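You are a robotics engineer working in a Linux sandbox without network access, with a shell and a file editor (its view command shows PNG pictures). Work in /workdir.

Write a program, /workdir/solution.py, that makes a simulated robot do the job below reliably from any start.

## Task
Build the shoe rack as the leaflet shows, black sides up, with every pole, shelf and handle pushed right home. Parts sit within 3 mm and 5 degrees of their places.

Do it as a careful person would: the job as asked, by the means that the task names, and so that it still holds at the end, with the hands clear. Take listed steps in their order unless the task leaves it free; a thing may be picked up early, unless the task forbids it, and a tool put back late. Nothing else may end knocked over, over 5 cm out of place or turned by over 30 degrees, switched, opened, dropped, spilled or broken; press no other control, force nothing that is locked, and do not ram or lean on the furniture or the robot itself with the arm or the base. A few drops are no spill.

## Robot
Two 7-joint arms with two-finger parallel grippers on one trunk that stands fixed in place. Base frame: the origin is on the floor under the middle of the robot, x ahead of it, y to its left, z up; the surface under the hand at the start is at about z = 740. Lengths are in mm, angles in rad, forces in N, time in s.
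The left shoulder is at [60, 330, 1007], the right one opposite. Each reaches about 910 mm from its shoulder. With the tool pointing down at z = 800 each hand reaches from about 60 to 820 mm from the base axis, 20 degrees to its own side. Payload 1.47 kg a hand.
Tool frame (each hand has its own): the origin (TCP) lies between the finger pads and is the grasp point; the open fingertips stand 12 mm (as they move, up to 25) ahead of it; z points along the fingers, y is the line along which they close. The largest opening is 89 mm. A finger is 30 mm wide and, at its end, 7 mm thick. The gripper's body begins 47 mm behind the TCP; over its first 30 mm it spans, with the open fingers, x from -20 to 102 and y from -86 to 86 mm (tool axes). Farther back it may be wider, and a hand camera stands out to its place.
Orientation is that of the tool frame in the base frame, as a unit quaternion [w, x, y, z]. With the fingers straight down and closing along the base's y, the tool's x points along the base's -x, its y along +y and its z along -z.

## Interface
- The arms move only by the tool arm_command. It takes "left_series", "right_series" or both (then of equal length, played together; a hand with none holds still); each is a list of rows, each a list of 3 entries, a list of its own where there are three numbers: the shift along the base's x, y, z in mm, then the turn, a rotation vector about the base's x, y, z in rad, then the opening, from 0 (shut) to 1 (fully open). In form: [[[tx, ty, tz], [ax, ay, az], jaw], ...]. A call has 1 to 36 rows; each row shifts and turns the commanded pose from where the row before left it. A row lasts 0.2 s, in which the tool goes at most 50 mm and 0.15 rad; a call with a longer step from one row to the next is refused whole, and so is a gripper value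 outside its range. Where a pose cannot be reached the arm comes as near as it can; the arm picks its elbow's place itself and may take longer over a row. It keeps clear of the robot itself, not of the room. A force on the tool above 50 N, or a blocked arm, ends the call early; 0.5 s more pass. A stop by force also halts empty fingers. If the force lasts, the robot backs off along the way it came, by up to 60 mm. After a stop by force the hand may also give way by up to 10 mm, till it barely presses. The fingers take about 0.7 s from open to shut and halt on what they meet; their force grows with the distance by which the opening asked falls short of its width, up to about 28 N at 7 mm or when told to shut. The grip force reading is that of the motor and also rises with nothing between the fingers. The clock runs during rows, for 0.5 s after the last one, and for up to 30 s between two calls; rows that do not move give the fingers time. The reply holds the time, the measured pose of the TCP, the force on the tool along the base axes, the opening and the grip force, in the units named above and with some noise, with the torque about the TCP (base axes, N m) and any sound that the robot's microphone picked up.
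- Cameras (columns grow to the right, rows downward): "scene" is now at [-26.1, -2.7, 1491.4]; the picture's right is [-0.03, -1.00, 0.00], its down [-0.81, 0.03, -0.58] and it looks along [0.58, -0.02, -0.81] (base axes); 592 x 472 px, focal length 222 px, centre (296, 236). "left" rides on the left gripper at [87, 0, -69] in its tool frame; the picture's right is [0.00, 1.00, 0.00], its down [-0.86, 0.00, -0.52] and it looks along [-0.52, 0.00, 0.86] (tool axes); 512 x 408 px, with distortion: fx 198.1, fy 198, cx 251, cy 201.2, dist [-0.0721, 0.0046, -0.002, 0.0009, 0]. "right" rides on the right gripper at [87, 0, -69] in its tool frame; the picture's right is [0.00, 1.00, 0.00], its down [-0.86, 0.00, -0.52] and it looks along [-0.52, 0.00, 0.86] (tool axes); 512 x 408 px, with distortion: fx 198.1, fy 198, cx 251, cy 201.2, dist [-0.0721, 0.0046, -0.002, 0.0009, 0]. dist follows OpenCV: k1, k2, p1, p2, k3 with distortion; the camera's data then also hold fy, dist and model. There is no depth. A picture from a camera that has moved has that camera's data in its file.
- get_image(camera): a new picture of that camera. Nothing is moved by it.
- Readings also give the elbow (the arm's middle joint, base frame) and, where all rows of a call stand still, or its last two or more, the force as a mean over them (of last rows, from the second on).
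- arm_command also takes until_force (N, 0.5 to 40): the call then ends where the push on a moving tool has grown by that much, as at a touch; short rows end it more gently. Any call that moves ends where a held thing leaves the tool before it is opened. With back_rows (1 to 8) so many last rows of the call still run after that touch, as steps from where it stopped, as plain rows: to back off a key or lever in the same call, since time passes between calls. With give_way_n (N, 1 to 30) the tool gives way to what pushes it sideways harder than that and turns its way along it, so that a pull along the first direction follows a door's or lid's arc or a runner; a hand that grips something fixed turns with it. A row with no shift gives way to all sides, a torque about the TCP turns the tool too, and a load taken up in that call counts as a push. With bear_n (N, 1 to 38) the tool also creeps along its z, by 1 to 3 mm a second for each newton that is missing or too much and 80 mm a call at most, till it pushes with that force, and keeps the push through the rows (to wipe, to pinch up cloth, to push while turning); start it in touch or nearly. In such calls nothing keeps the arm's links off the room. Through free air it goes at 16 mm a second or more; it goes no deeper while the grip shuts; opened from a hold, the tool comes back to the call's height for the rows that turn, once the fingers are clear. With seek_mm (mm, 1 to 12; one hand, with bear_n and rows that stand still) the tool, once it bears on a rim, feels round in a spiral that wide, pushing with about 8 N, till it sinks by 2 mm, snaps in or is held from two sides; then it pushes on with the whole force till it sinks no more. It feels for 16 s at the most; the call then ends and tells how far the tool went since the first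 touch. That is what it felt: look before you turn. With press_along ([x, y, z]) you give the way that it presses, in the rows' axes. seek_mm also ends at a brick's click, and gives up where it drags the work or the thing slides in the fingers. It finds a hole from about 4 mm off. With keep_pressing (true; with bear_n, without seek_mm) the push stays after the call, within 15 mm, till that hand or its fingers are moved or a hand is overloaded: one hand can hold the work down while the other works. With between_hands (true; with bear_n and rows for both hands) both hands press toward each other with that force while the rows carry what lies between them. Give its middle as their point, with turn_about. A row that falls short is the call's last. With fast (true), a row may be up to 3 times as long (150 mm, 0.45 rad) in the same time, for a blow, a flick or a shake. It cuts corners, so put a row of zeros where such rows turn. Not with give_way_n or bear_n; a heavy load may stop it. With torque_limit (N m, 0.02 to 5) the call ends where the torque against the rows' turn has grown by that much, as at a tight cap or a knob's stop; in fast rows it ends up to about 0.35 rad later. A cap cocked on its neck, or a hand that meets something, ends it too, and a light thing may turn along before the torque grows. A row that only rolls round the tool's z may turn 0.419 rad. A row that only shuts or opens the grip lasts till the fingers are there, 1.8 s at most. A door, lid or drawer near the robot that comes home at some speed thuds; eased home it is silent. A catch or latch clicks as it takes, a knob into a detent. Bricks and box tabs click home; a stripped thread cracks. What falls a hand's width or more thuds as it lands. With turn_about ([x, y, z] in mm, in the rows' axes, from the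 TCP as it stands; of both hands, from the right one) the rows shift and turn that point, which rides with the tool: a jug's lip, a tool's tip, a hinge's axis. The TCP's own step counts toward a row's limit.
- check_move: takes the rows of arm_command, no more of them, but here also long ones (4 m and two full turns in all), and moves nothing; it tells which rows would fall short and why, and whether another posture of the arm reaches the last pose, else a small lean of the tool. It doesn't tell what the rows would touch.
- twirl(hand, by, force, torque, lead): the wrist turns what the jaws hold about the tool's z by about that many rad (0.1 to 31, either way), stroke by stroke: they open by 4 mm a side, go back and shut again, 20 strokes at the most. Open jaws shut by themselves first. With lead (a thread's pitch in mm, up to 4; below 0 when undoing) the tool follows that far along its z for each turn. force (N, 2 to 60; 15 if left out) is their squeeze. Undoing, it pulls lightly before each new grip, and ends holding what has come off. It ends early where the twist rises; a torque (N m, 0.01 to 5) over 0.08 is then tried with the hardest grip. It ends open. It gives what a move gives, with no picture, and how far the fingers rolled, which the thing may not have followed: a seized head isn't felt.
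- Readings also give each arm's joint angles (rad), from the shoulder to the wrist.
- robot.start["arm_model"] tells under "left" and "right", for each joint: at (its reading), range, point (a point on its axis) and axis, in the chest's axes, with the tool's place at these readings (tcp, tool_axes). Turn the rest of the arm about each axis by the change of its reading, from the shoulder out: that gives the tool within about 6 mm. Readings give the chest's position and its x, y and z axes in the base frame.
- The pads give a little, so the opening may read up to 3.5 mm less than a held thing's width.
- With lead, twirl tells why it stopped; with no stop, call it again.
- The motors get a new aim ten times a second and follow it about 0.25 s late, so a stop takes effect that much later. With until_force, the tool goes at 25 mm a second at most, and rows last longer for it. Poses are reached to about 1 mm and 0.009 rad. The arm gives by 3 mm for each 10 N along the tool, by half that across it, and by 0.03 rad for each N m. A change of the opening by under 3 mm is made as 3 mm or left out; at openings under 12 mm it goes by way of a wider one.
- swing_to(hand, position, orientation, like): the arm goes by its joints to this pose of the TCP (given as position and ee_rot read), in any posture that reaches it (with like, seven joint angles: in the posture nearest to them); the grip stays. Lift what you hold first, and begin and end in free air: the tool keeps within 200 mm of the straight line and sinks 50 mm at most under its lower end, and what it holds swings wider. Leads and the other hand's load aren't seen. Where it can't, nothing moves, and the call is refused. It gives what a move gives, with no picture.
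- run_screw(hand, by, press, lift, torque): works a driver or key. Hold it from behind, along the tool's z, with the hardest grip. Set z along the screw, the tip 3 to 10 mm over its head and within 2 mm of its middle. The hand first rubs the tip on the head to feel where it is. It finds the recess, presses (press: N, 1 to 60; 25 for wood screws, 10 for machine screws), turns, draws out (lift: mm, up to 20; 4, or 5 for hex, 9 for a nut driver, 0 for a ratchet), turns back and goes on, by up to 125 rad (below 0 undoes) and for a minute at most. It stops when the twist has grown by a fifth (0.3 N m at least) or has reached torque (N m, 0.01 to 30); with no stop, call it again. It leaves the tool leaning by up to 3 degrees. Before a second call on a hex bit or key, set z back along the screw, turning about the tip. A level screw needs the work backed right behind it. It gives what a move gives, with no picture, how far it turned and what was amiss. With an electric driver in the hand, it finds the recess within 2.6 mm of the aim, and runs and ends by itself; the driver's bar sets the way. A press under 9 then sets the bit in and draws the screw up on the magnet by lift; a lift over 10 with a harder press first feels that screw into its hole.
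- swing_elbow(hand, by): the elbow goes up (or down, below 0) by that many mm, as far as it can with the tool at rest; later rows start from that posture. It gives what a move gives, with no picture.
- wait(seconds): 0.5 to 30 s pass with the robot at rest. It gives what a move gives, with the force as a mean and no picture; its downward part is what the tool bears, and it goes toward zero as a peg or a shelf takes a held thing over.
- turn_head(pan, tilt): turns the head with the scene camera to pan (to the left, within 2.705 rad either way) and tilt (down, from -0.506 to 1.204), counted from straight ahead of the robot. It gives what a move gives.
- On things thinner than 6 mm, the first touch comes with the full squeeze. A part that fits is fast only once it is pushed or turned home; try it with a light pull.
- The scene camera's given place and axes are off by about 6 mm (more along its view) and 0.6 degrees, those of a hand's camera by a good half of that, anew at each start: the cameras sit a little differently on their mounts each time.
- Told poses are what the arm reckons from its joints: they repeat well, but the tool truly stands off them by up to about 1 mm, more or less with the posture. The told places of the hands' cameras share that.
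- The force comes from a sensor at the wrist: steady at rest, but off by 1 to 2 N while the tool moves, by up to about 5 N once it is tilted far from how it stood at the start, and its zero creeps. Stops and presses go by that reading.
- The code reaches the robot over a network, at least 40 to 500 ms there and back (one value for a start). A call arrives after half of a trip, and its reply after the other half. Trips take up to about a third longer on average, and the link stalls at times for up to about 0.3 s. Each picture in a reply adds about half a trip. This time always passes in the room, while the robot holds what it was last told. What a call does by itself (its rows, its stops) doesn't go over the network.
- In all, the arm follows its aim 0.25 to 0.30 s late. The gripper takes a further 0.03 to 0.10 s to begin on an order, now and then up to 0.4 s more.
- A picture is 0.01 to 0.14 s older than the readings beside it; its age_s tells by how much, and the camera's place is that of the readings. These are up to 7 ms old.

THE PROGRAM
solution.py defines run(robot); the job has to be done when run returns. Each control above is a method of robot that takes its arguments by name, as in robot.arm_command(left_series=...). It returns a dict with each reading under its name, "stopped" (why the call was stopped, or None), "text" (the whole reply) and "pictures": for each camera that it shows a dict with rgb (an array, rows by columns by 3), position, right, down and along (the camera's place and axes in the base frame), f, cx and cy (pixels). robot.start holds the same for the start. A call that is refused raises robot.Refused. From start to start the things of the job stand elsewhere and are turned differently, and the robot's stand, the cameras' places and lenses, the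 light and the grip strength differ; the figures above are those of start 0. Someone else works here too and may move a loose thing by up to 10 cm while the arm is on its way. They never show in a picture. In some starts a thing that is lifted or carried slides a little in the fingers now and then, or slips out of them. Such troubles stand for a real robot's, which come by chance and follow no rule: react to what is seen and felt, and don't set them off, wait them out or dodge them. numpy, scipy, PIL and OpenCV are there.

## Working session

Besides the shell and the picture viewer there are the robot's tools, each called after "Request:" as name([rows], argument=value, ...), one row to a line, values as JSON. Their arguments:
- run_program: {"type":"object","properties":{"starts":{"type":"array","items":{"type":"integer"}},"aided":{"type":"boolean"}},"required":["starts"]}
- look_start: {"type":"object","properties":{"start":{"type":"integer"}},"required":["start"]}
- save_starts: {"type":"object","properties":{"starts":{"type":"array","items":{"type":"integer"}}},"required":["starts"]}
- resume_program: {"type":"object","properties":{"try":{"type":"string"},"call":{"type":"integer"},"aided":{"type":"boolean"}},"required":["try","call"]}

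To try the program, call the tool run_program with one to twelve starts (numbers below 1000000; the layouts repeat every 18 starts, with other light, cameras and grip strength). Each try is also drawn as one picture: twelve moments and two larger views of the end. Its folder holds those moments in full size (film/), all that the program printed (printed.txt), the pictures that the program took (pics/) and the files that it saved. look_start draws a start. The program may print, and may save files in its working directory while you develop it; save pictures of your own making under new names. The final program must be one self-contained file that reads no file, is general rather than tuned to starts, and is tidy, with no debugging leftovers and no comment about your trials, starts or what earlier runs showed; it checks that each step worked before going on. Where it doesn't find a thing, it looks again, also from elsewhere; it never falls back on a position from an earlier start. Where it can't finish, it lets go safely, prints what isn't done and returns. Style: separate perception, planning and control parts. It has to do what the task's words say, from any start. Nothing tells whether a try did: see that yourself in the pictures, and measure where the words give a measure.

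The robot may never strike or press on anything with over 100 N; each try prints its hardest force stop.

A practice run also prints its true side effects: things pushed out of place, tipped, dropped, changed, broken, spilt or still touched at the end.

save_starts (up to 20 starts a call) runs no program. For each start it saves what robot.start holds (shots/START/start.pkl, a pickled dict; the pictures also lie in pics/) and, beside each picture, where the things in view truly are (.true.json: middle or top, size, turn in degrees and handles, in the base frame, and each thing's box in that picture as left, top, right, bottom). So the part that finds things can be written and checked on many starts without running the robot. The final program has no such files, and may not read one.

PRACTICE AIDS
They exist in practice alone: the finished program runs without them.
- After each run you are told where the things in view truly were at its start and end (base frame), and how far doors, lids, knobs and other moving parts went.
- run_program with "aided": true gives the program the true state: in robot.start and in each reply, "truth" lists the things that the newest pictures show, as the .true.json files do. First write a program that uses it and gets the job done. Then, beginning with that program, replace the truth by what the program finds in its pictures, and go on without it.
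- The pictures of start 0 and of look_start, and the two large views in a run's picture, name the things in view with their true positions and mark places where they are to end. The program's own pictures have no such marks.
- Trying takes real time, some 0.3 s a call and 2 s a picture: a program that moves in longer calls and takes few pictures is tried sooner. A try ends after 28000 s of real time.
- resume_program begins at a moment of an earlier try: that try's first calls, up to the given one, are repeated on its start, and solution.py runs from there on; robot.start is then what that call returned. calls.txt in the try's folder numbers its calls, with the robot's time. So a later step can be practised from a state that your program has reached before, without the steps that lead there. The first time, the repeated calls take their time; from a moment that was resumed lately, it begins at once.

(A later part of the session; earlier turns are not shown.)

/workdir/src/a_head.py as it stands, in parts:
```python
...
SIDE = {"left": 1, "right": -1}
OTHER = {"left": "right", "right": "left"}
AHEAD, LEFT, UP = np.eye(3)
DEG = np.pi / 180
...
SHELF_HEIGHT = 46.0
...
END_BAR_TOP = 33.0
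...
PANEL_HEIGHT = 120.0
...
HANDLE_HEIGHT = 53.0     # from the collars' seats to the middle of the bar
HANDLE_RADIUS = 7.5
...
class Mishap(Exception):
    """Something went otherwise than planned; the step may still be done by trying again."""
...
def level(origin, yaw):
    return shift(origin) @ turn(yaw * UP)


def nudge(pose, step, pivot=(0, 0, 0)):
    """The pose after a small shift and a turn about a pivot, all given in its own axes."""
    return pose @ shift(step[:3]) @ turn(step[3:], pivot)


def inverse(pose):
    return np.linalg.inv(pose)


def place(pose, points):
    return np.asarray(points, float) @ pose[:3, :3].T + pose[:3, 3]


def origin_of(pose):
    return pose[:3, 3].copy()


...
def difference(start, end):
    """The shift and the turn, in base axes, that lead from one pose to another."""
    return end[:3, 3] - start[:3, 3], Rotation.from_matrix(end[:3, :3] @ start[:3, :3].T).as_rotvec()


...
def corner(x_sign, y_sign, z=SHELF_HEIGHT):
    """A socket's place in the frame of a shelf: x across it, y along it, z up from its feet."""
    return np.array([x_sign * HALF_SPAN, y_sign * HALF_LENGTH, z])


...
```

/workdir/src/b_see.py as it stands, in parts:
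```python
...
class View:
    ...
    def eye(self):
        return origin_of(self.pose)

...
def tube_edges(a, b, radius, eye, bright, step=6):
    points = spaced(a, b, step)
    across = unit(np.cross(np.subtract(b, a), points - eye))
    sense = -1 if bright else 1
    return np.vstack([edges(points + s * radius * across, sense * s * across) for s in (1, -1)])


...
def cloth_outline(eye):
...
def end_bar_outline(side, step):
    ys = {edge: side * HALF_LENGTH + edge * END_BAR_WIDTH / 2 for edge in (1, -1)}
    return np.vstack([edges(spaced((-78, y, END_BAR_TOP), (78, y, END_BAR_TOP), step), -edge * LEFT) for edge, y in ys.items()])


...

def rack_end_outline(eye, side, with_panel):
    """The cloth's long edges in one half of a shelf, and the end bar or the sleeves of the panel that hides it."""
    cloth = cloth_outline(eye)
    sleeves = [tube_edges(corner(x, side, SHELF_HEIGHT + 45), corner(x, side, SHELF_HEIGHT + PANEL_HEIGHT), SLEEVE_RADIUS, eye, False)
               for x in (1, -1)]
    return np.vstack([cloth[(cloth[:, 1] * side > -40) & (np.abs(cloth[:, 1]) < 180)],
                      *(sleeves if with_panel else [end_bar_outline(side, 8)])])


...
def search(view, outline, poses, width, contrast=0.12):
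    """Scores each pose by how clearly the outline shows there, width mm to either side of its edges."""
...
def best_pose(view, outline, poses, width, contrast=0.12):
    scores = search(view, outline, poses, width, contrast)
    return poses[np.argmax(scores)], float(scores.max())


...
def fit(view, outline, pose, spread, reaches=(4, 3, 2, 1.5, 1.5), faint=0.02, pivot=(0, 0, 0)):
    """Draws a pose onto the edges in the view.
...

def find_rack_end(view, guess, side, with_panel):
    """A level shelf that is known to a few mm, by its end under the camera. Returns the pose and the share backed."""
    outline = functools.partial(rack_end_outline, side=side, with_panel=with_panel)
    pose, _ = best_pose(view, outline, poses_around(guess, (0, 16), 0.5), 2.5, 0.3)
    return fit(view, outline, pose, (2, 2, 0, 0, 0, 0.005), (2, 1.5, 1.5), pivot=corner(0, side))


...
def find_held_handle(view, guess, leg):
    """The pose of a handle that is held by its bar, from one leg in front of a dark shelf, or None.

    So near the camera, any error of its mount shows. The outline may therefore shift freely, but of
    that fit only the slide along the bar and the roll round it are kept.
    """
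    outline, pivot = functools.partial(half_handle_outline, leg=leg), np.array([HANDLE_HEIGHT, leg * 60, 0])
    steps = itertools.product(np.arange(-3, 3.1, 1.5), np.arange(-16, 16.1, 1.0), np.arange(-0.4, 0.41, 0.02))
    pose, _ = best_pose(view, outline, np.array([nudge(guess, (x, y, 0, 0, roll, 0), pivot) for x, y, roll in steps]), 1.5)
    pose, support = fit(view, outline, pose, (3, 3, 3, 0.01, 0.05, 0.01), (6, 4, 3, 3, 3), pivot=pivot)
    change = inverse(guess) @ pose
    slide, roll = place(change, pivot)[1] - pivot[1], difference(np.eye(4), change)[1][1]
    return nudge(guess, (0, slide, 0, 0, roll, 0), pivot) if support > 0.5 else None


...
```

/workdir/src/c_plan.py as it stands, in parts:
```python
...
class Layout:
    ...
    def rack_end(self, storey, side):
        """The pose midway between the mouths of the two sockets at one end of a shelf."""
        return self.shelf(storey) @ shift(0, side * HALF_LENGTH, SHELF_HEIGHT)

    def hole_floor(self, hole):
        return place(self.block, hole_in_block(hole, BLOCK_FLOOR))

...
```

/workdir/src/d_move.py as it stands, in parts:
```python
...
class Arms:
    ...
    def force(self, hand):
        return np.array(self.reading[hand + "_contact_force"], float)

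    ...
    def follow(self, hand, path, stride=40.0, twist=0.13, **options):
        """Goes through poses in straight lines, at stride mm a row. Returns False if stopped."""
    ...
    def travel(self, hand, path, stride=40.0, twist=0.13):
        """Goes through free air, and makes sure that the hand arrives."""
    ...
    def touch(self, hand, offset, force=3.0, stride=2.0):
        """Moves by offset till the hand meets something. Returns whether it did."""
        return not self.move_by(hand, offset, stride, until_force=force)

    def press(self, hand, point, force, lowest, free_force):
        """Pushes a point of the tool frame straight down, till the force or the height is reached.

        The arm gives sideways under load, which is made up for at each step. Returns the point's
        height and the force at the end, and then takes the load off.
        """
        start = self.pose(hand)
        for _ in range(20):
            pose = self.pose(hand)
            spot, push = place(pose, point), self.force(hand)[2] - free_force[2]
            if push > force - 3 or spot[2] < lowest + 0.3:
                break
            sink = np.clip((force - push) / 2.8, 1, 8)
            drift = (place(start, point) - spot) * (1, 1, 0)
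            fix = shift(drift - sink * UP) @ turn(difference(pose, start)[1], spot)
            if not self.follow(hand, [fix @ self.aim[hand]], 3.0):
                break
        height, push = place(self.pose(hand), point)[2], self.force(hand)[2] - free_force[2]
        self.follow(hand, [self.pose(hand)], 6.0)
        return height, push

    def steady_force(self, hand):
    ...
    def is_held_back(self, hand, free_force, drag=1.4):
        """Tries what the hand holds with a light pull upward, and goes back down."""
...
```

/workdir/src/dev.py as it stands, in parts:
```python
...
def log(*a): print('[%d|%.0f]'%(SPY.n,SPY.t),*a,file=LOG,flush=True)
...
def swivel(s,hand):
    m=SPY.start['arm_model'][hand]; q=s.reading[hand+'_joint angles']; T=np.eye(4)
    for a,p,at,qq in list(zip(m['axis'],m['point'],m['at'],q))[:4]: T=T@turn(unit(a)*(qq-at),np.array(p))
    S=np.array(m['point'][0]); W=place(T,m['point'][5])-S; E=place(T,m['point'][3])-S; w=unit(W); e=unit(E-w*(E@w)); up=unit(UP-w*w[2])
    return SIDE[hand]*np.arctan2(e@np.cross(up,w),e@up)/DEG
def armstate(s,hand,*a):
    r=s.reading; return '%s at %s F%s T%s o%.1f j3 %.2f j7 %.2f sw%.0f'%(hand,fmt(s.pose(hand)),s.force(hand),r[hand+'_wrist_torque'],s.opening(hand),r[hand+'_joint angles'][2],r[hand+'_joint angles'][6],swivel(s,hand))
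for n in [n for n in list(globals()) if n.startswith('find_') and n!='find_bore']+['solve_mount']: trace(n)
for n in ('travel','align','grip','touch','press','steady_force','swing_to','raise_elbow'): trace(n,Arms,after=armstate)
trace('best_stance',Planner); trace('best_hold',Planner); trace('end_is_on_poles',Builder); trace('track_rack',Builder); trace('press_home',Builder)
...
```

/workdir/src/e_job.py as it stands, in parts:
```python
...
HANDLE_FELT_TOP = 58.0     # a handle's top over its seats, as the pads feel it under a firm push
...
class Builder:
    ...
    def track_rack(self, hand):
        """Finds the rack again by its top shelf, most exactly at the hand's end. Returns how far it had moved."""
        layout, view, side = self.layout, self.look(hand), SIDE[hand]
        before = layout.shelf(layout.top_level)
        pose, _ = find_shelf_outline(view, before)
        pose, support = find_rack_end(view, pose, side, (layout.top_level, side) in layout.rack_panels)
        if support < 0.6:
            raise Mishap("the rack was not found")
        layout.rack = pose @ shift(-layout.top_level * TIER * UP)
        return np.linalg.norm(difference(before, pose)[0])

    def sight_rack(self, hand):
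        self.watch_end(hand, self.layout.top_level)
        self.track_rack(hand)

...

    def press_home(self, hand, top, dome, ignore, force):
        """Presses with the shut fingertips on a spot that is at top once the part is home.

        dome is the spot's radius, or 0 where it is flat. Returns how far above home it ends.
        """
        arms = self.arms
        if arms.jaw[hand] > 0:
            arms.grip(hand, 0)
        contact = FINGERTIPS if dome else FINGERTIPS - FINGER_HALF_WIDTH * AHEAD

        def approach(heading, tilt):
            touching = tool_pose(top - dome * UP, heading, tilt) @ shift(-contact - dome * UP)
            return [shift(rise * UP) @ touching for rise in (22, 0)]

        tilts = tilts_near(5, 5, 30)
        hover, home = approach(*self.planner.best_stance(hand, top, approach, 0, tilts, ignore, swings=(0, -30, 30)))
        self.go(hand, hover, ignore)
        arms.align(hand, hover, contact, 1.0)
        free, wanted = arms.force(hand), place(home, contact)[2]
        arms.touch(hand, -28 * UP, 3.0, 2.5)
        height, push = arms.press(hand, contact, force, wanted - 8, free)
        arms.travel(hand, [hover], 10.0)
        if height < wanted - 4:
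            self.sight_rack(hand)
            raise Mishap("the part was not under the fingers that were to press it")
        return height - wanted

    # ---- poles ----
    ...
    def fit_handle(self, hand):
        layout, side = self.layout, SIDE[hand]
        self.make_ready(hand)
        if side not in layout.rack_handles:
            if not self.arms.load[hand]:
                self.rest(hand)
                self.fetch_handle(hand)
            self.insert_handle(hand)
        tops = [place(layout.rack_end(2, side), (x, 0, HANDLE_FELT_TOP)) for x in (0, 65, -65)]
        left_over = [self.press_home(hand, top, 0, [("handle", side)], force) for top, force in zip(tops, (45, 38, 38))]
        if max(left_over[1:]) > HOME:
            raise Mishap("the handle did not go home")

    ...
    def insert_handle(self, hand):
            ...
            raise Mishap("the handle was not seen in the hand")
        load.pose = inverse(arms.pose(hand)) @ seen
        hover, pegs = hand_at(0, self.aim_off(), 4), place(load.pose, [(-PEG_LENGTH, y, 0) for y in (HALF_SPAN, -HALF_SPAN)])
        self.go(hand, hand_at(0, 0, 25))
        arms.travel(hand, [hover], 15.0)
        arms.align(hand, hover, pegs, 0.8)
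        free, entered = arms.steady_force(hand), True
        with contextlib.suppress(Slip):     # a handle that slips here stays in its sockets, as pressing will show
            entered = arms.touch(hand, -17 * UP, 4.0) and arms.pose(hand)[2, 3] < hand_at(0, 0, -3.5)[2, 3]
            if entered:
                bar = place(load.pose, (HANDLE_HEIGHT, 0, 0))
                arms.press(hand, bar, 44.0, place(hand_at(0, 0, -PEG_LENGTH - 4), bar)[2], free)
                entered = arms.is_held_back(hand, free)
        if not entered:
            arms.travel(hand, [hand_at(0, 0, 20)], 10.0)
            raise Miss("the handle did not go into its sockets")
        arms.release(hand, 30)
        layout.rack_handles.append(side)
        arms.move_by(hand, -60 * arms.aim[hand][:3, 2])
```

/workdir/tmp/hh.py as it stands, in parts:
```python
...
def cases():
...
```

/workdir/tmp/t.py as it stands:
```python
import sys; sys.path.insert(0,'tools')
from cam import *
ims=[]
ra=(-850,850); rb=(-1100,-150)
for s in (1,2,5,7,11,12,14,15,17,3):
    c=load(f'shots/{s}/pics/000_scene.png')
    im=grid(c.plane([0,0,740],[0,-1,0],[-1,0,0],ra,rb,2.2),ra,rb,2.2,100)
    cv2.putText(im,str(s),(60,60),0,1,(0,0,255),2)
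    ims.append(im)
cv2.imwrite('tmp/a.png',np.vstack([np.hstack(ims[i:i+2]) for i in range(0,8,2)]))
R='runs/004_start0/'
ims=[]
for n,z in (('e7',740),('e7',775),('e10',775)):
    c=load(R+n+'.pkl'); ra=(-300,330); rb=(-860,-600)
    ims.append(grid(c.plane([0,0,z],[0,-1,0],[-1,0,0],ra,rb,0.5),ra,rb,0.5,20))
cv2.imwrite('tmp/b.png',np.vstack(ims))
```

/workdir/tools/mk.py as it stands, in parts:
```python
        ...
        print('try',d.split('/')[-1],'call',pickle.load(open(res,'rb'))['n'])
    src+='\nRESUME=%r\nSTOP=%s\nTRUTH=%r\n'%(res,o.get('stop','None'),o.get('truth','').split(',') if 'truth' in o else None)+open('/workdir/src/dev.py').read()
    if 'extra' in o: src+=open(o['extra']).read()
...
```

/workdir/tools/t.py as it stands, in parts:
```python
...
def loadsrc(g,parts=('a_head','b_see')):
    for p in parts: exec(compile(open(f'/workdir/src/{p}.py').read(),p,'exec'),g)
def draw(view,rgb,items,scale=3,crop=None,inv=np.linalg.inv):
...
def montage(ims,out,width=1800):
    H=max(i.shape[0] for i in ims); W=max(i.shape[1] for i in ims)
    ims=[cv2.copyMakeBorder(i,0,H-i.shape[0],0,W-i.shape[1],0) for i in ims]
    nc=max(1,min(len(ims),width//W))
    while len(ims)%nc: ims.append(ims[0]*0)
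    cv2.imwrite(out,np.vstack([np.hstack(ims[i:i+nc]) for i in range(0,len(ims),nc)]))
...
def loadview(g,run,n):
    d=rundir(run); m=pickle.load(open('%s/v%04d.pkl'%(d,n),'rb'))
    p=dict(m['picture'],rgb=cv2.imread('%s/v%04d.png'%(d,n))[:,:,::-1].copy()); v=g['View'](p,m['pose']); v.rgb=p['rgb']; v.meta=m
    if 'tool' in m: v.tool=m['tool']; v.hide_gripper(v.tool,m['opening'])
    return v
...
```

```bash
cd /workdir; cat > tmp/hh2.py <<'E'
import sys,re; sys.path.insert(0,'tools'); sys.path.insert(0,'tmp')
from t import *
import hh
G=globals(); loadsrc(G)
np.set_printoptions(precision=2,suppress=True)
def rawfit(view,guess,leg,spread=(3,3,3,0.01,0.05,0.01),reaches=(6,4,3,3,3),outline=None):
    outline, pivot = outline or functools.partial(half_handle_outline, leg=leg), np.array([HANDLE_HEIGHT, leg * 60, 0])
    steps = itertools.product(np.arange(-3, 3.1, 1.5), np.arange(-16, 16.1, 1.0), np.arange(-0.4, 0.41, 0.02))
    pose, _ = best_pose(view, outline, np.array([nudge(guess, (x, y, 0, 0, roll, 0), pivot) for x, y, roll in steps]), 1.5)
    return fit(view, outline, pose, spread, reaches, pivot=pivot)
if __name__=='__main__':
  ims=[]; seen=set()
  for run,(n,hand),pose in hh.cases():
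    if (run,hand) in (('48.61','left'),('46.63','left'),('48.55','right'),('46.59','left')) and (run,hand) not in seen:
        seen.add((run,hand)); V=loadview(G,run,n); leg=SIDE[hand]
        p,s=rawfit(V,pose,leg); ch=inverse(pose)@p; piv=np.array([HANDLE_HEIGHT,leg*60,0])
        print(run,hand,s,place(ch,piv)-piv,difference(np.eye(4),ch)[1]/DEG, 'cam',place(inverse(V.tool),V.eye))
        ims.append(draw(V,V.rgb,[(functools.partial(half_handle_outline,leg=leg),p)],4,(50,10,300,240) if hand=='left' else (232,10,482,240)))
  montage(ims,'tmp/o.png',2100)
E
python3 tmp/hh2.py
```

```text
Traceback (most recent call last):
  File "/workdir/tmp/hh2.py", line 3, in <module>
    import hh
  File "/workdir/tmp/hh.py", line 3, in <module>
    G=globals(); loadsrc(G)
                 ^^^^^^^
NameError: name 'loadsrc' is not defined
```

View /workdir/tmp/o.png

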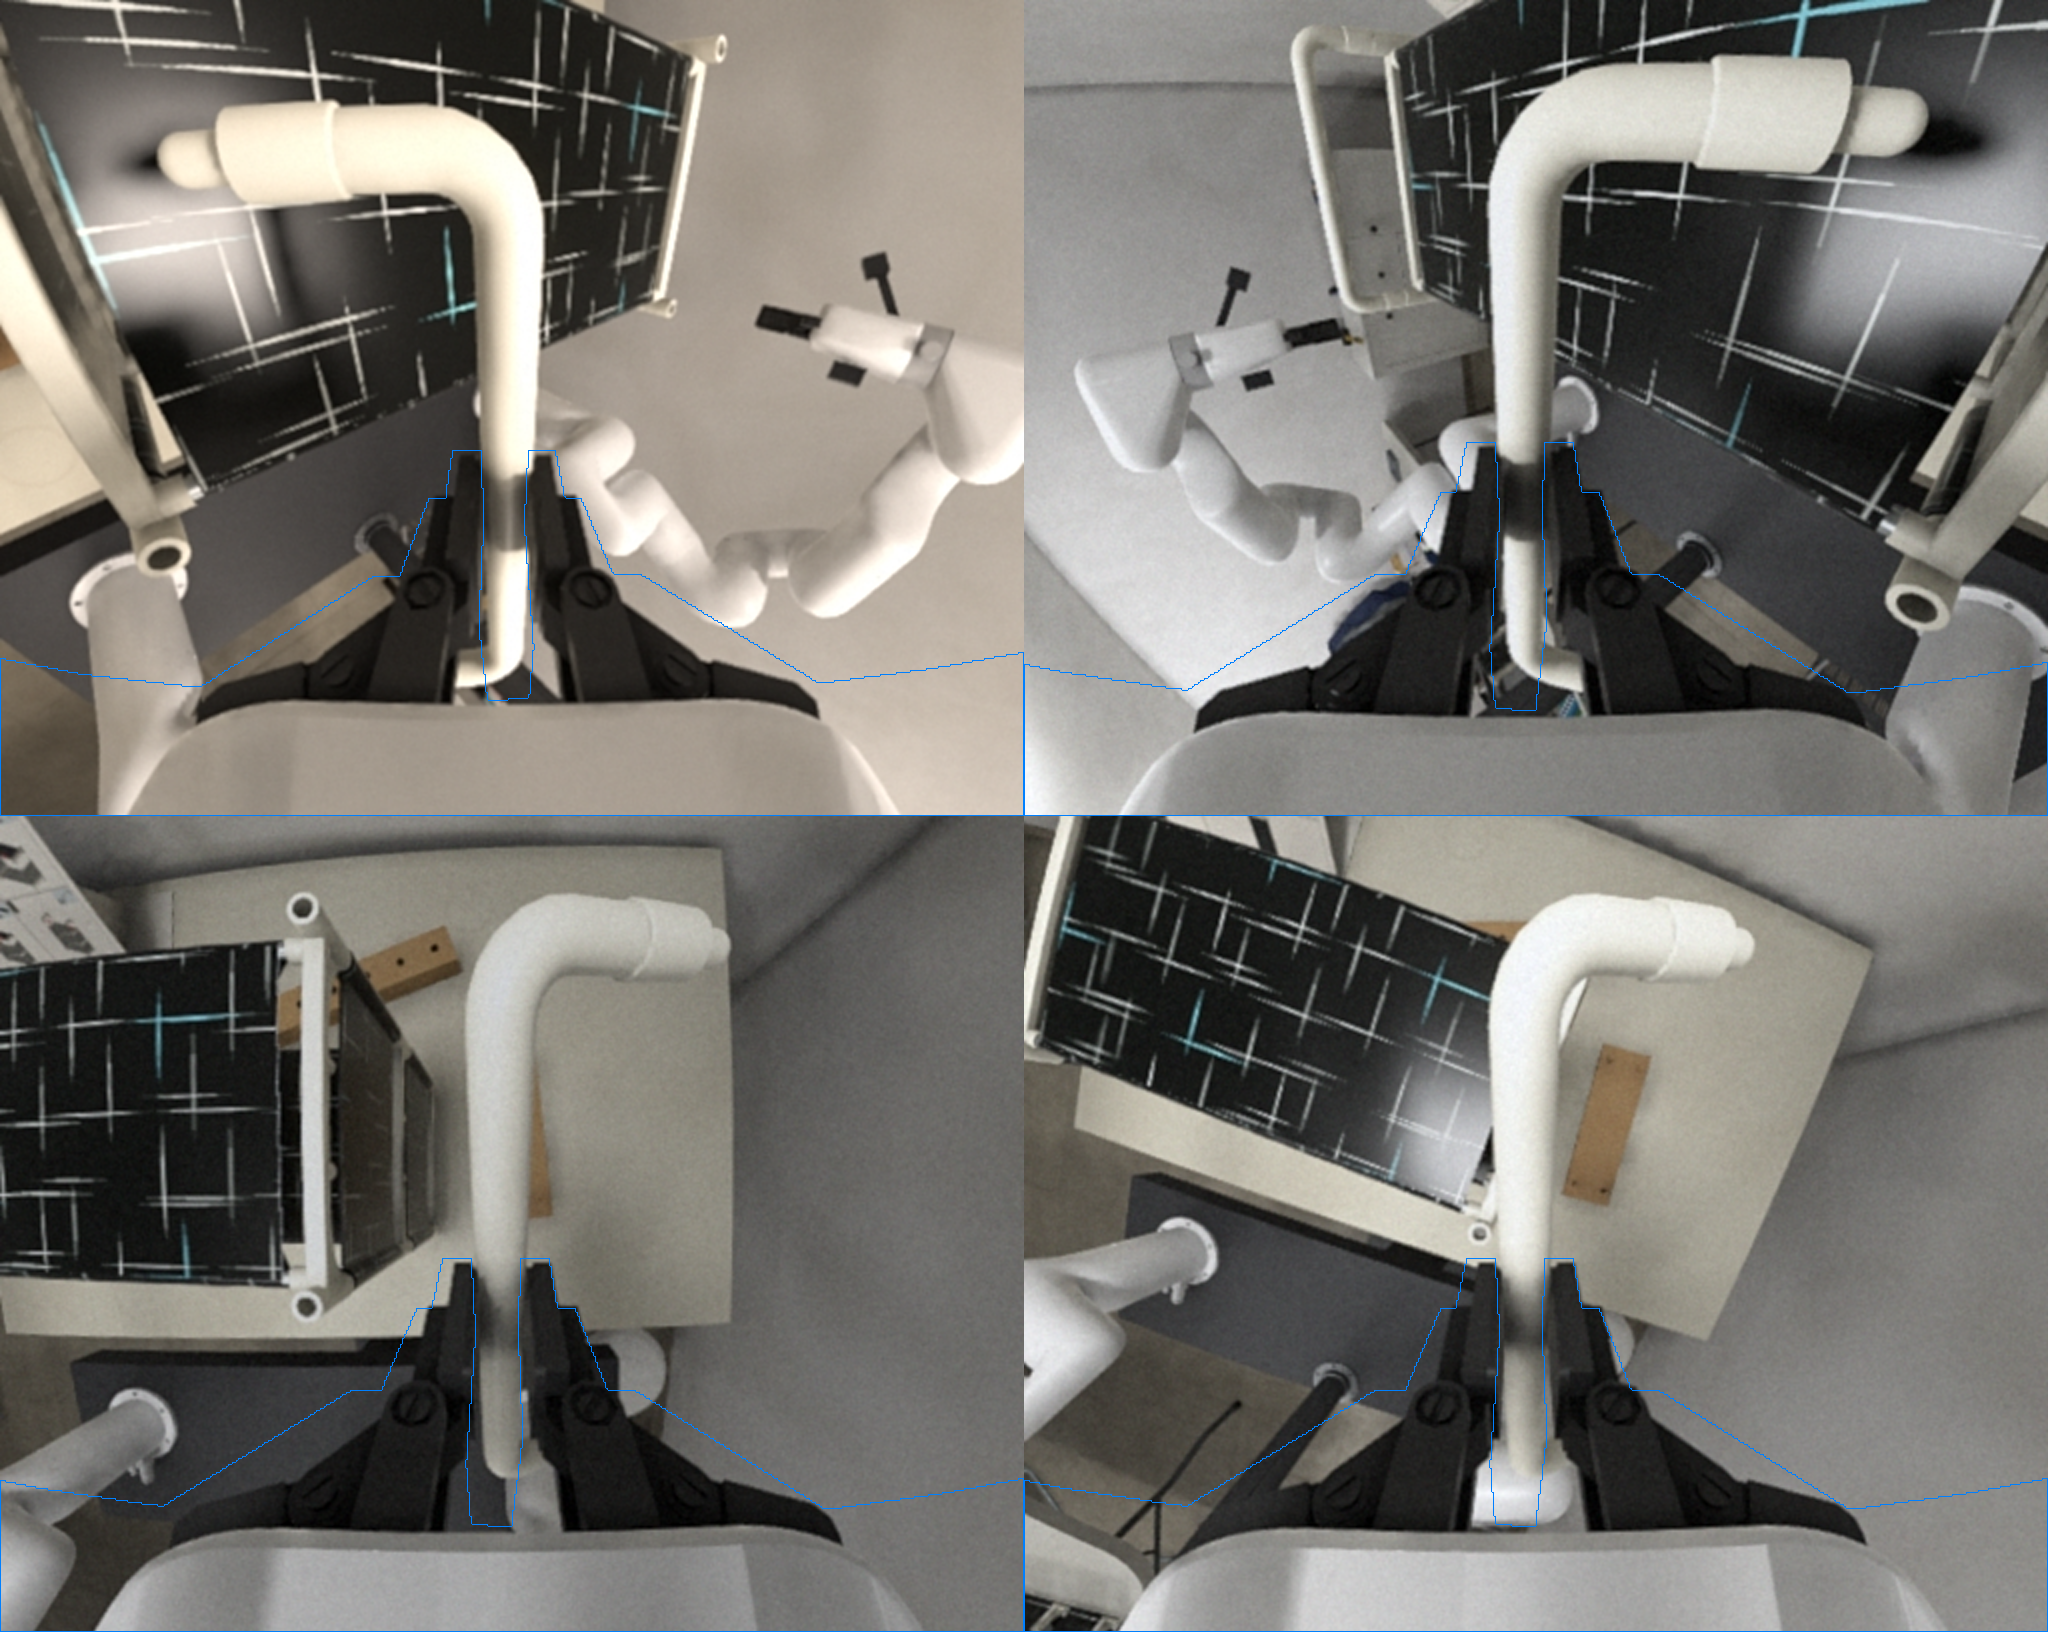

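```bash
cd /workdir; rm -f tmp/t.py tmp/o.png; python3 tmp/hh2.py && python3 -c "
import cv2; im=cv2.imread('/workdir/tmp/o.png'); cv2.imwrite('/workdir/tmp/o.png',cv2.resize(im,None,fx=0.75,fy=0.75,interpolation=cv2.INTER_AREA))"
```

```text
46.59 left 0.7892492413520813 [ 1.62  0.04 -0.85] [ 0.34  0.22 -0.01] cam [ 83.41  -2.44 -67.09]
46.63 left 0.7779313921928406 [ 1.11 -0.01  1.  ] [ 0.29 -0.01 -0.35] cam [ 83.88   2.03 -66.2 ]
48.55 right 0.7925422191619873 [0.99 0.04 0.43] [-0.14  0.12  0.33] cam [ 86.19  -0.32 -66.16]
48.61 left 0.7214632630348206 [1.8  0.01 2.12] [ 0.16 -0.04 -0.46] cam [ 89.06  -0.78 -71.56]
```

View /workdir/tmp/o.png

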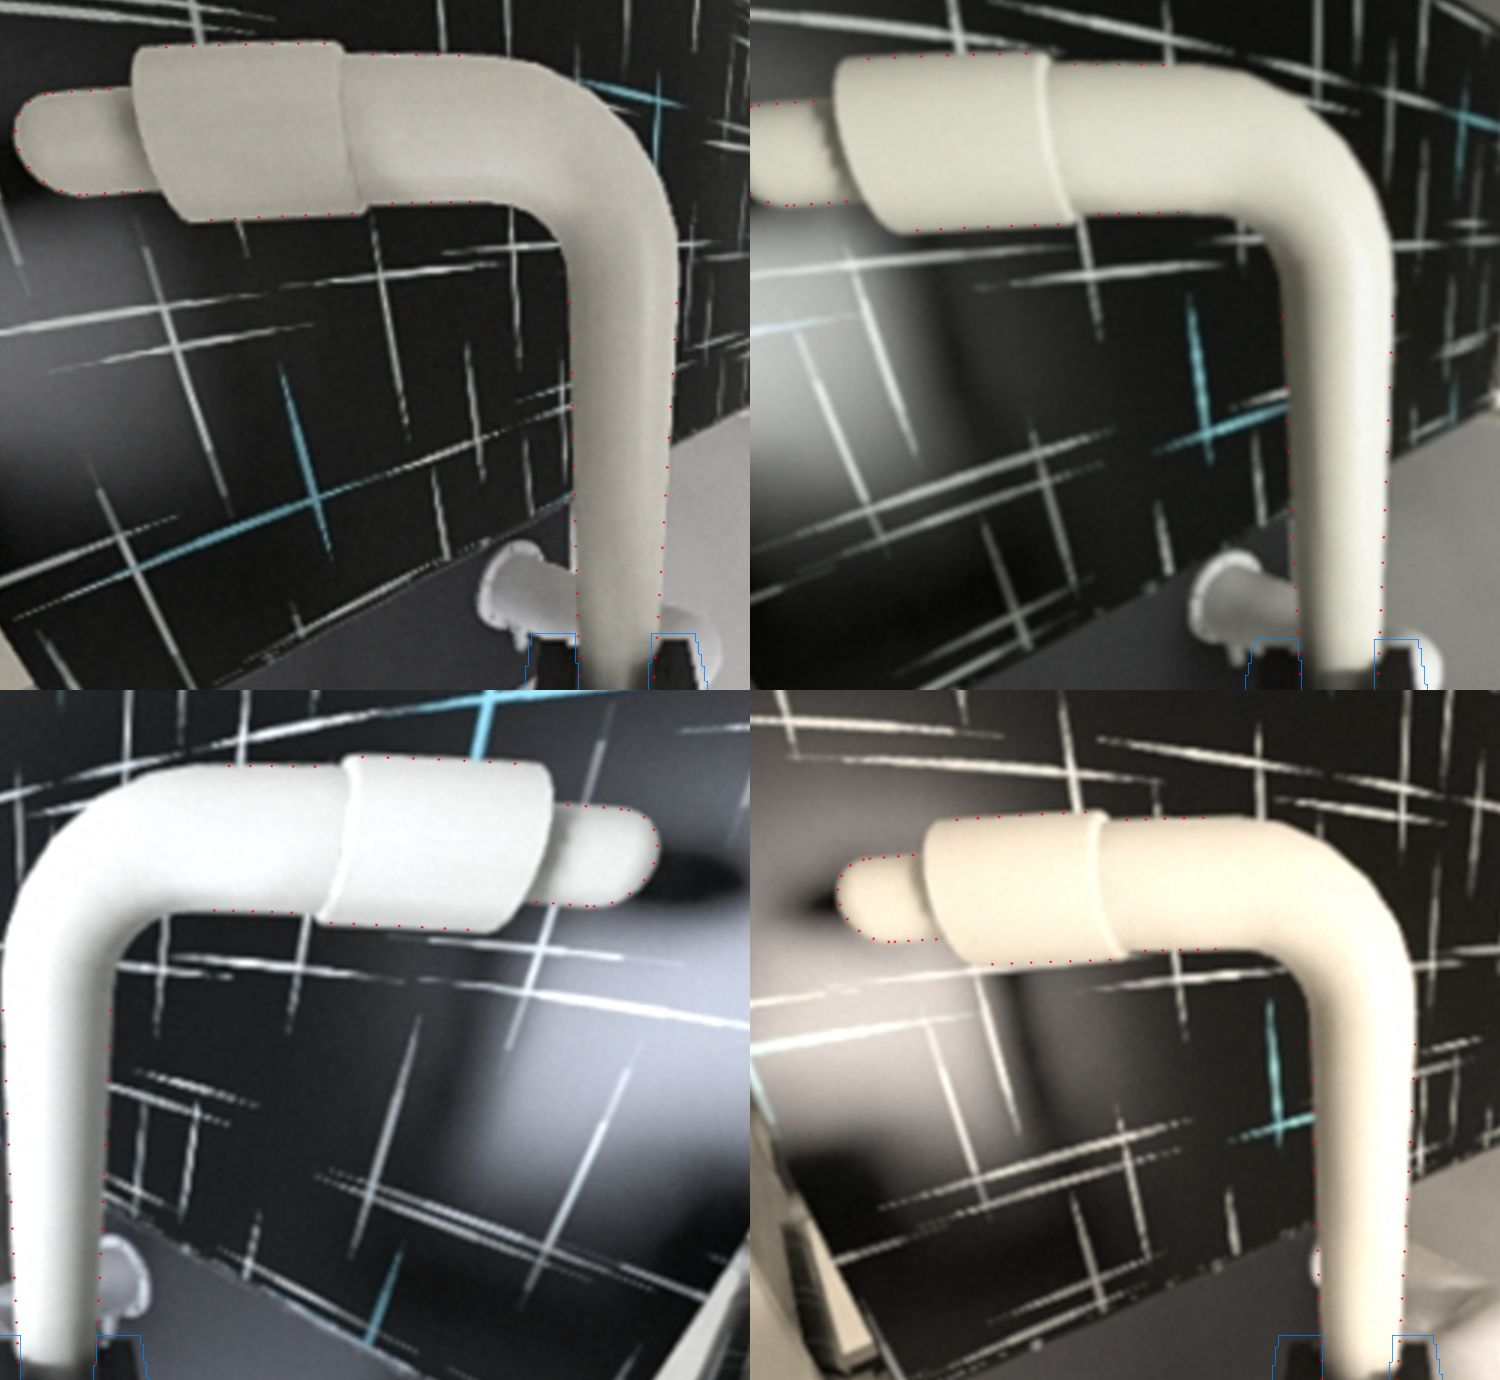

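```bash
cd /workdir; cp -r src tmp/src_bak4; python3 - <<'E'
def rep(a,b,n=1):
    global s
    assert s.count(a)==n,(a,s.count(a)); s=s.replace(a,b)
p='src/d_move.py'; s=open(p).read()
rep('''        The arm gives sideways under load, which is made up for at each step. Returns the point's
        height and the force at the end, and then takes the load off.
''','''        The arm gives sideways under load, which is made up for at each step. Returns the point's
        height at the end; the push stays on.
''')
rep('''        height, push = place(self.pose(hand), point)[2], self.force(hand)[2] - free_force[2]
        self.follow(hand, [self.pose(hand)], 6.0)
        return height, push
''','''        return place(self.pose(hand), point)[2]

    def ease_off(self, hand):
        self.follow(hand, [self.pose(hand)], 6.0)
''')
open(p,'w').write(s)

p='src/b_see.py'; s=open(p).read()
rep('''def rack_end_outline(eye, side, with_panel):
    """The cloth's long edges in one half of a shelf, and the end bar or the sleeves of the panel that hides it."""
    cloth = cloth_outline(eye)
    sleeves = [tube_edges(corner(x, side, SHELF_HEIGHT + 45), corner(x, side, SHELF_HEIGHT + PANEL_HEIGHT), SLEEVE_RADIUS, eye, False)
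               for x in (1, -1)]
    return np.vstack([cloth[(cloth[:, 1] * side > -40) & (np.abs(cloth[:, 1]) < 180)],
                      *(sleeves if with_panel else [end_bar_outline(side, 8)])])
''','''def rack_end_outline(eye, side, fitted):
    """The cloth's long edges in one half of a shelf, and the end bar or else the panel or handle that stands over it."""
    cloth = cloth_outline(eye)
    rows = [cloth[(cloth[:, 1] * side > -40) & (np.abs(cloth[:, 1]) < 180)]]
    if fitted == "panel":
        rows += [tube_edges(corner(x, side, SHELF_HEIGHT + 45), corner(x, side, SHELF_HEIGHT + PANEL_HEIGHT),
                            SLEEVE_RADIUS, eye, bright=False) for x in (1, -1)]
    elif fitted == "handle":
        bar = [corner(x, side, SHELF_HEIGHT + HANDLE_HEIGHT) for x in (0.8, -0.8)]
        rows.append(tube_edges(*bar, HANDLE_RADIUS, eye, bright=True, step=8))
    else:
        rows.append(end_bar_outline(side, 8))
    return np.vstack(rows)
''')
rep('''def find_rack_end(view, guess, side, with_panel):''','''def find_rack_end(view, guess, side, fitted):''')
rep('''side=side, with_panel=with_panel)''','''side=side, fitted=fitted)''')
rep('''    that fit only the slide along the bar and the roll round it are kept.
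''','''    that fit only the slide along the bar is kept, and the roll round it as far as it is beyond doubt.
''')
rep('''    return nudge(guess, (0, slide, 0, 0, roll, 0), pivot) if''','''    roll -= np.clip(roll, -1.5 * DEG, 1.5 * DEG)
    return nudge(guess, (0, slide, 0, 0, roll, 0), pivot) if''')
open(p,'w').write(s)

p='src/c_plan.py'; s=open(p).read()
rep('''    def hole_floor(self''','''    def topmost_at(self, side):
        """What stands on this end of the top shelf, apart from poles."""
        return "handle" if side in self.rack_handles else "panel" if (self.top_level, side) in self.rack_panels else None

    def hole_floor(self''')
open(p,'w').write(s)

p='src/e_job.py'; s=open(p).read()
rep('''side, (layout.top_level, side) in layout.rack_panels)''','''side, layout.topmost_at(side))''')
rep('''    def press_home(self, hand, top, dome, ignore, force):
        """Presses with the shut fingertips on a spot that is at top once the part is home.

        dome is the spot's radius, or 0 where it is flat. Returns how far above home it ends.
        """
''','''    @contextlib.contextmanager
    def pressing(self, hand, top, dome, ignore, force):
        """Keeps the shut fingertips pressed on a spot that is at top once its part is home.

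        dome is the spot's radius, or 0 where it is flat. Gives how far above home the spot is felt.
        """
''')
rep('''        height, push = arms.press(hand, contact, force, wanted - 8, free)
        arms.travel(hand, [hover], 10.0)
        if height < wanted - 4:
            self.sight_rack(hand)
            raise Mishap("the part was not under the fingers that were to press it")
        return height - wanted
''','''        left_over = arms.press(hand, contact, force, wanted - 8, free) - wanted
        if left_over < -4:
            arms.travel(hand, [hover], 10.0)
            self.sight_rack(hand)
            raise Mishap("the part was not under the fingers that were to press it")
        try:
            yield left_over
        finally:
            arms.ease_off(hand)
            arms.travel(hand, [hover], 10.0)

    def press_home(self, hand, top, dome, ignore, force):
        with self.pressing(hand, top, dome, ignore, force) as left_over:
            return left_over

    def steadying(self, hand):
        """Holds the hand's end of the rack down, since the top sways under a push."""
        layout, side = self.layout, SIDE[hand]
        height = HANDLE_FELT_TOP if side in layout.rack_handles else END_BAR_TOP - SHELF_HEIGHT
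        return self.pressing(hand, place(layout.rack_end(2, side), height * UP), 0, [("shelf", 2), ("handle", side)], 18.0)
''')
rep('''            self.insert_handle(hand)
''','''            self.sight_rack(OTHER[hand])
            with self.steadying(OTHER[hand]):
                self.insert_handle(hand)
''')
rep('''            entered = arms.touch(hand, -17 * UP, 4.0) and''','''            entered = arms.touch(hand, -17 * UP, 9.0) and''')
rep('''                entered = arms.is_held_back(hand, free)
''','''                arms.ease_off(hand)
                entered = arms.is_held_back(hand, free)
''')
open(p,'w').write(s)
p='src/dev.py'; s=open(p).read()
rep("'press','steady_force'","'press','ease_off','steady_force'")
rep("""swivel(s,hand))""","""swivel(s,hand))+(' other %s'%s.force(OTHER[hand]) if abs(s.force(OTHER[hand])[2])>5 else '')""")
open(p,'w').write(s)
E
cat > tmp/trk2.py <<'E'
import sys,re; sys.path.insert(0,'tools')
from t import *
G=globals(); loadsrc(G)
np.set_printoptions(precision=1,suppress=True)
for d in sorted(glob.glob('runs/048_start*')):
    run='%d.%s'%(int(d[5:8]),d.split('start')[1]); step=None
    for l in open(d+'/log.txt'):
        m=re.search(r'===== (\d+)',l)
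        if m: step=int(m.group(1))
        m=re.search(r'view (\d+) (left|right)',l)
        if m: n,hand=int(m.group(1)),m.group(2)
        m=re.search(r'find_shelf_outline +-> \(<(\S+) (\S+) (\S+) y(\S+)',l)
        if m and step>=17:
            p=[float(x) for x in m.groups()]; pose=level(p[:3],p[3]*DEG); V=loadview(G,run,n)
            t=[t for t in V.meta['truth'] if t['name'].endswith('shelf') and t['centre'][2]>1000][0]['centre']
            q,s=find_rack_end(V,pose,SIDE[hand],'handle')
            print(run,step,n,hand,(origin_of(pose)-t)[:2],(origin_of(q)-t)[:2],'%.2f'%s)
E
python3 tmp/trk2.py
```

```text
48.53 17 722 left [ 2.  -0.2] [2.1 7.6] 0.69
48.53 17 737 left [ 0.4 14.4] [ 0.9 -1.9] 0.63
48.53 17 758 left [ 0.6 -0.5] [0.6 1.1] 0.91
48.53 18 848 right [1.8 0.5] [1.8 0.1] 0.95
48.55 17 734 left [-0.5 -1.3] [-0.5  3.2] 0.66
48.55 17 746 left [ 0.5 -1.5] [ 0.7 -5.4] 0.60
48.55 17 757 left [ 0.5 -1.6] [ 0.4 -0.9] 0.86
48.55 18 842 right [0.2 1.4] [0.1 0.6] 0.79
48.58 17 690 left [  0.3 -11.9] [-0.4 -0. ] 0.67
48.58 17 700 left [0.8 1.1] [0.8 0.7] 0.66
48.58 17 722 left [0.7 0.2] [0.7 0.2] 0.89
48.58 18 818 right [ 0.3 -4.1] [0.4 0.6] 0.92
48.58 18 842 right [-0.4  1.5] [-0.6  1.4] 0.65
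48.58 18 855 right [0.2 0.7] [0.2 1. ] 0.77
48.61 17 744 left [ -0.7 -13.4] [-0.1 -2.7] 0.68
48.61 17 754 left [ 0.2 -0.9] [-0.  -6.1] 0.65
48.61 17 773 left [-0.3 -0.5] [-0.2 -0.5] 0.83
48.61 18 860 right [1.9 3. ] [1.9 0.1] 0.47
48.61 18 864 right [2.1 2.9] [ 2.  -0.2] 0.45
48.61 18 868 right [1.6 2.4] [ 1.5 -0.8] 0.46
```

```bash
cd /workdir; wc -l src/*.py; cat src/a_head.py
```

```text
  159 src/a_head.py
  439 src/b_see.py
  252 src/c_plan.py
  182 src/d_move.py
  105 src/dev.py
  610 src/e_job.py
    5 src/f_run.py
 1752 total
"""Builds a three-tier shoe rack with two arms.

The file has four parts: perception (finding parts in pictures), planning (choosing hand poses that
can be reached and keep clear), control (moving, gripping and pressing) and the job itself.
Lengths are in mm, angles in rad and forces in N. A pose is a 4 x 4 matrix.
"""
import contextlib
import functools
import itertools

import cv2
import numpy as np
from scipy.optimize import least_squares
from scipy.spatial.transform import Rotation

HANDS = ("left", "right")
SIDE = {"left": 1, "right": -1}
OTHER = {"left": "right", "right": "left"}
AHEAD, LEFT, UP = np.eye(3)
DEG = np.pi / 180

# Sizes of the parts.
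TABLE_Z = 740.0
HALF_SPAN = 101.5        # from the middle of a rack's end to a socket; panels and handles match it
HALF_LENGTH = 203.0      # from the middle of a shelf to an end bar
SHELF_HEIGHT = 46.0
SOCKET_BORE = 5.25
SOCKET_DEPTH = 16.5
CLOTH_TOP = 30.0
END_BAR_TOP = 33.0
END_BAR_WIDTH = 12.0
POLE_LENGTH = 158.0
POLE_RADIUS = 5.0
PANEL_HEIGHT = 120.0
SLEEVE_BORE = 7.5
SLEEVE_RADIUS = 9.5
HANDLE_HEIGHT = 53.0     # from the collars' seats to the middle of the bar
HANDLE_RADIUS = 7.5
HANDLE_BEND = 20.0
COLLAR_RADIUS = 8.5
COLLAR_LENGTH = 20.5
PEG_LENGTH = 16.0
BLOCK_SIZE = (50.0, 400.0, 38.0)
BLOCK_FLOOR = 6.0
HOLE_PITCH = 50.0
HOLE_RADIUS = 5.5
STAND_SIZE = (250.0, 80.0, 12.0)
PANEL_PITCH = 50.0
LEAFLET_SIZE = (10.0, 480.0, 300.0)
LEAFLET_LEAN = 25 * DEG
TIER = SHELF_HEIGHT + POLE_LENGTH - 2 * SOCKET_DEPTH


class Mishap(Exception):
    """Something went otherwise than planned; the step may still be done by trying again."""


class Miss(Mishap):
    """A part did not find its way onto the rack."""


class Slip(Mishap):
    """A part has left the hand."""


# ======================================================================================
# Geometry
# ======================================================================================

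def unit(v):
    v = np.asarray(v, float)
    return v / np.maximum(np.linalg.norm(v, axis=-1, keepdims=True), 1e-9)


def shift(*offset):
    pose = np.eye(4)
    pose[:3, 3] = np.hstack(offset)
    return pose


def turn(rotation_vector, about=(0, 0, 0)):
    pose = np.eye(4)
    pose[:3, :3] = Rotation.from_rotvec(rotation_vector).as_matrix()
    pose[:3, 3] = about - pose[:3, :3] @ about
    return pose


def frame(origin, z, x):
    """The pose at origin with this z axis and its x axis as near to x as can be."""
    z = unit(z)
    y = unit(np.cross(z, x))
    pose = shift(origin)
    pose[:3, :3] = np.column_stack([np.cross(y, z), y, z])
    return pose


def level(origin, yaw):
    return shift(origin) @ turn(yaw * UP)


def nudge(pose, step, pivot=(0, 0, 0)):
    """The pose after a small shift and a turn about a pivot, all given in its own axes."""
    return pose @ shift(step[:3]) @ turn(step[3:], pivot)


def inverse(pose):
    return np.linalg.inv(pose)


def place(pose, points):
    return np.asarray(points, float) @ pose[:3, :3].T + pose[:3, 3]


def origin_of(pose):
    return pose[:3, 3].copy()


def yaw_of(pose):
    return np.arctan2(pose[1, 0], pose[0, 0])


def moved_to(pose, origin):
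    return shift(origin - pose[:3, 3]) @ pose


def difference(start, end):
    """The shift and the turn, in base axes, that lead from one pose to another."""
    return end[:3, 3] - start[:3, 3], Rotation.from_matrix(end[:3, :3] @ start[:3, :3].T).as_rotvec()


def blend(start, end, share):
    offset, rotation = difference(start, end)
    return shift(share * offset) @ turn(share * rotation, start[:3, 3]) @ start


def spaced(a, b, step):
    """Points from a to b, about step apart."""
    count = int(np.linalg.norm(np.subtract(b, a)) / step) + 2
    return np.linspace(a, b, count)


def corner(x_sign, y_sign, z=SHELF_HEIGHT):
    """A socket's place in the frame of a shelf: x across it, y along it, z up from its feet."""
    return np.array([x_sign * HALF_SPAN, y_sign * HALF_LENGTH, z])


def shelf_between(near, far, near_side, across):
    """The pose of a shelf from the middles of its ends, at socket height, and the direction across it."""
    along = unit(near - far) * near_side
    return frame(near, np.cross(across, along), np.cross(along, np.cross(across, along))) @ shift(-corner(0, near_side))


def hole_in_block(hole, z=BLOCK_SIZE[2]):
    """A hole's place in the frame of the block; the holes are counted from the left."""
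    return np.array([0, (3.5 - hole) * HOLE_PITCH, z])


CORNERS = list(itertools.product((-1, 1), (1, -1)))
```

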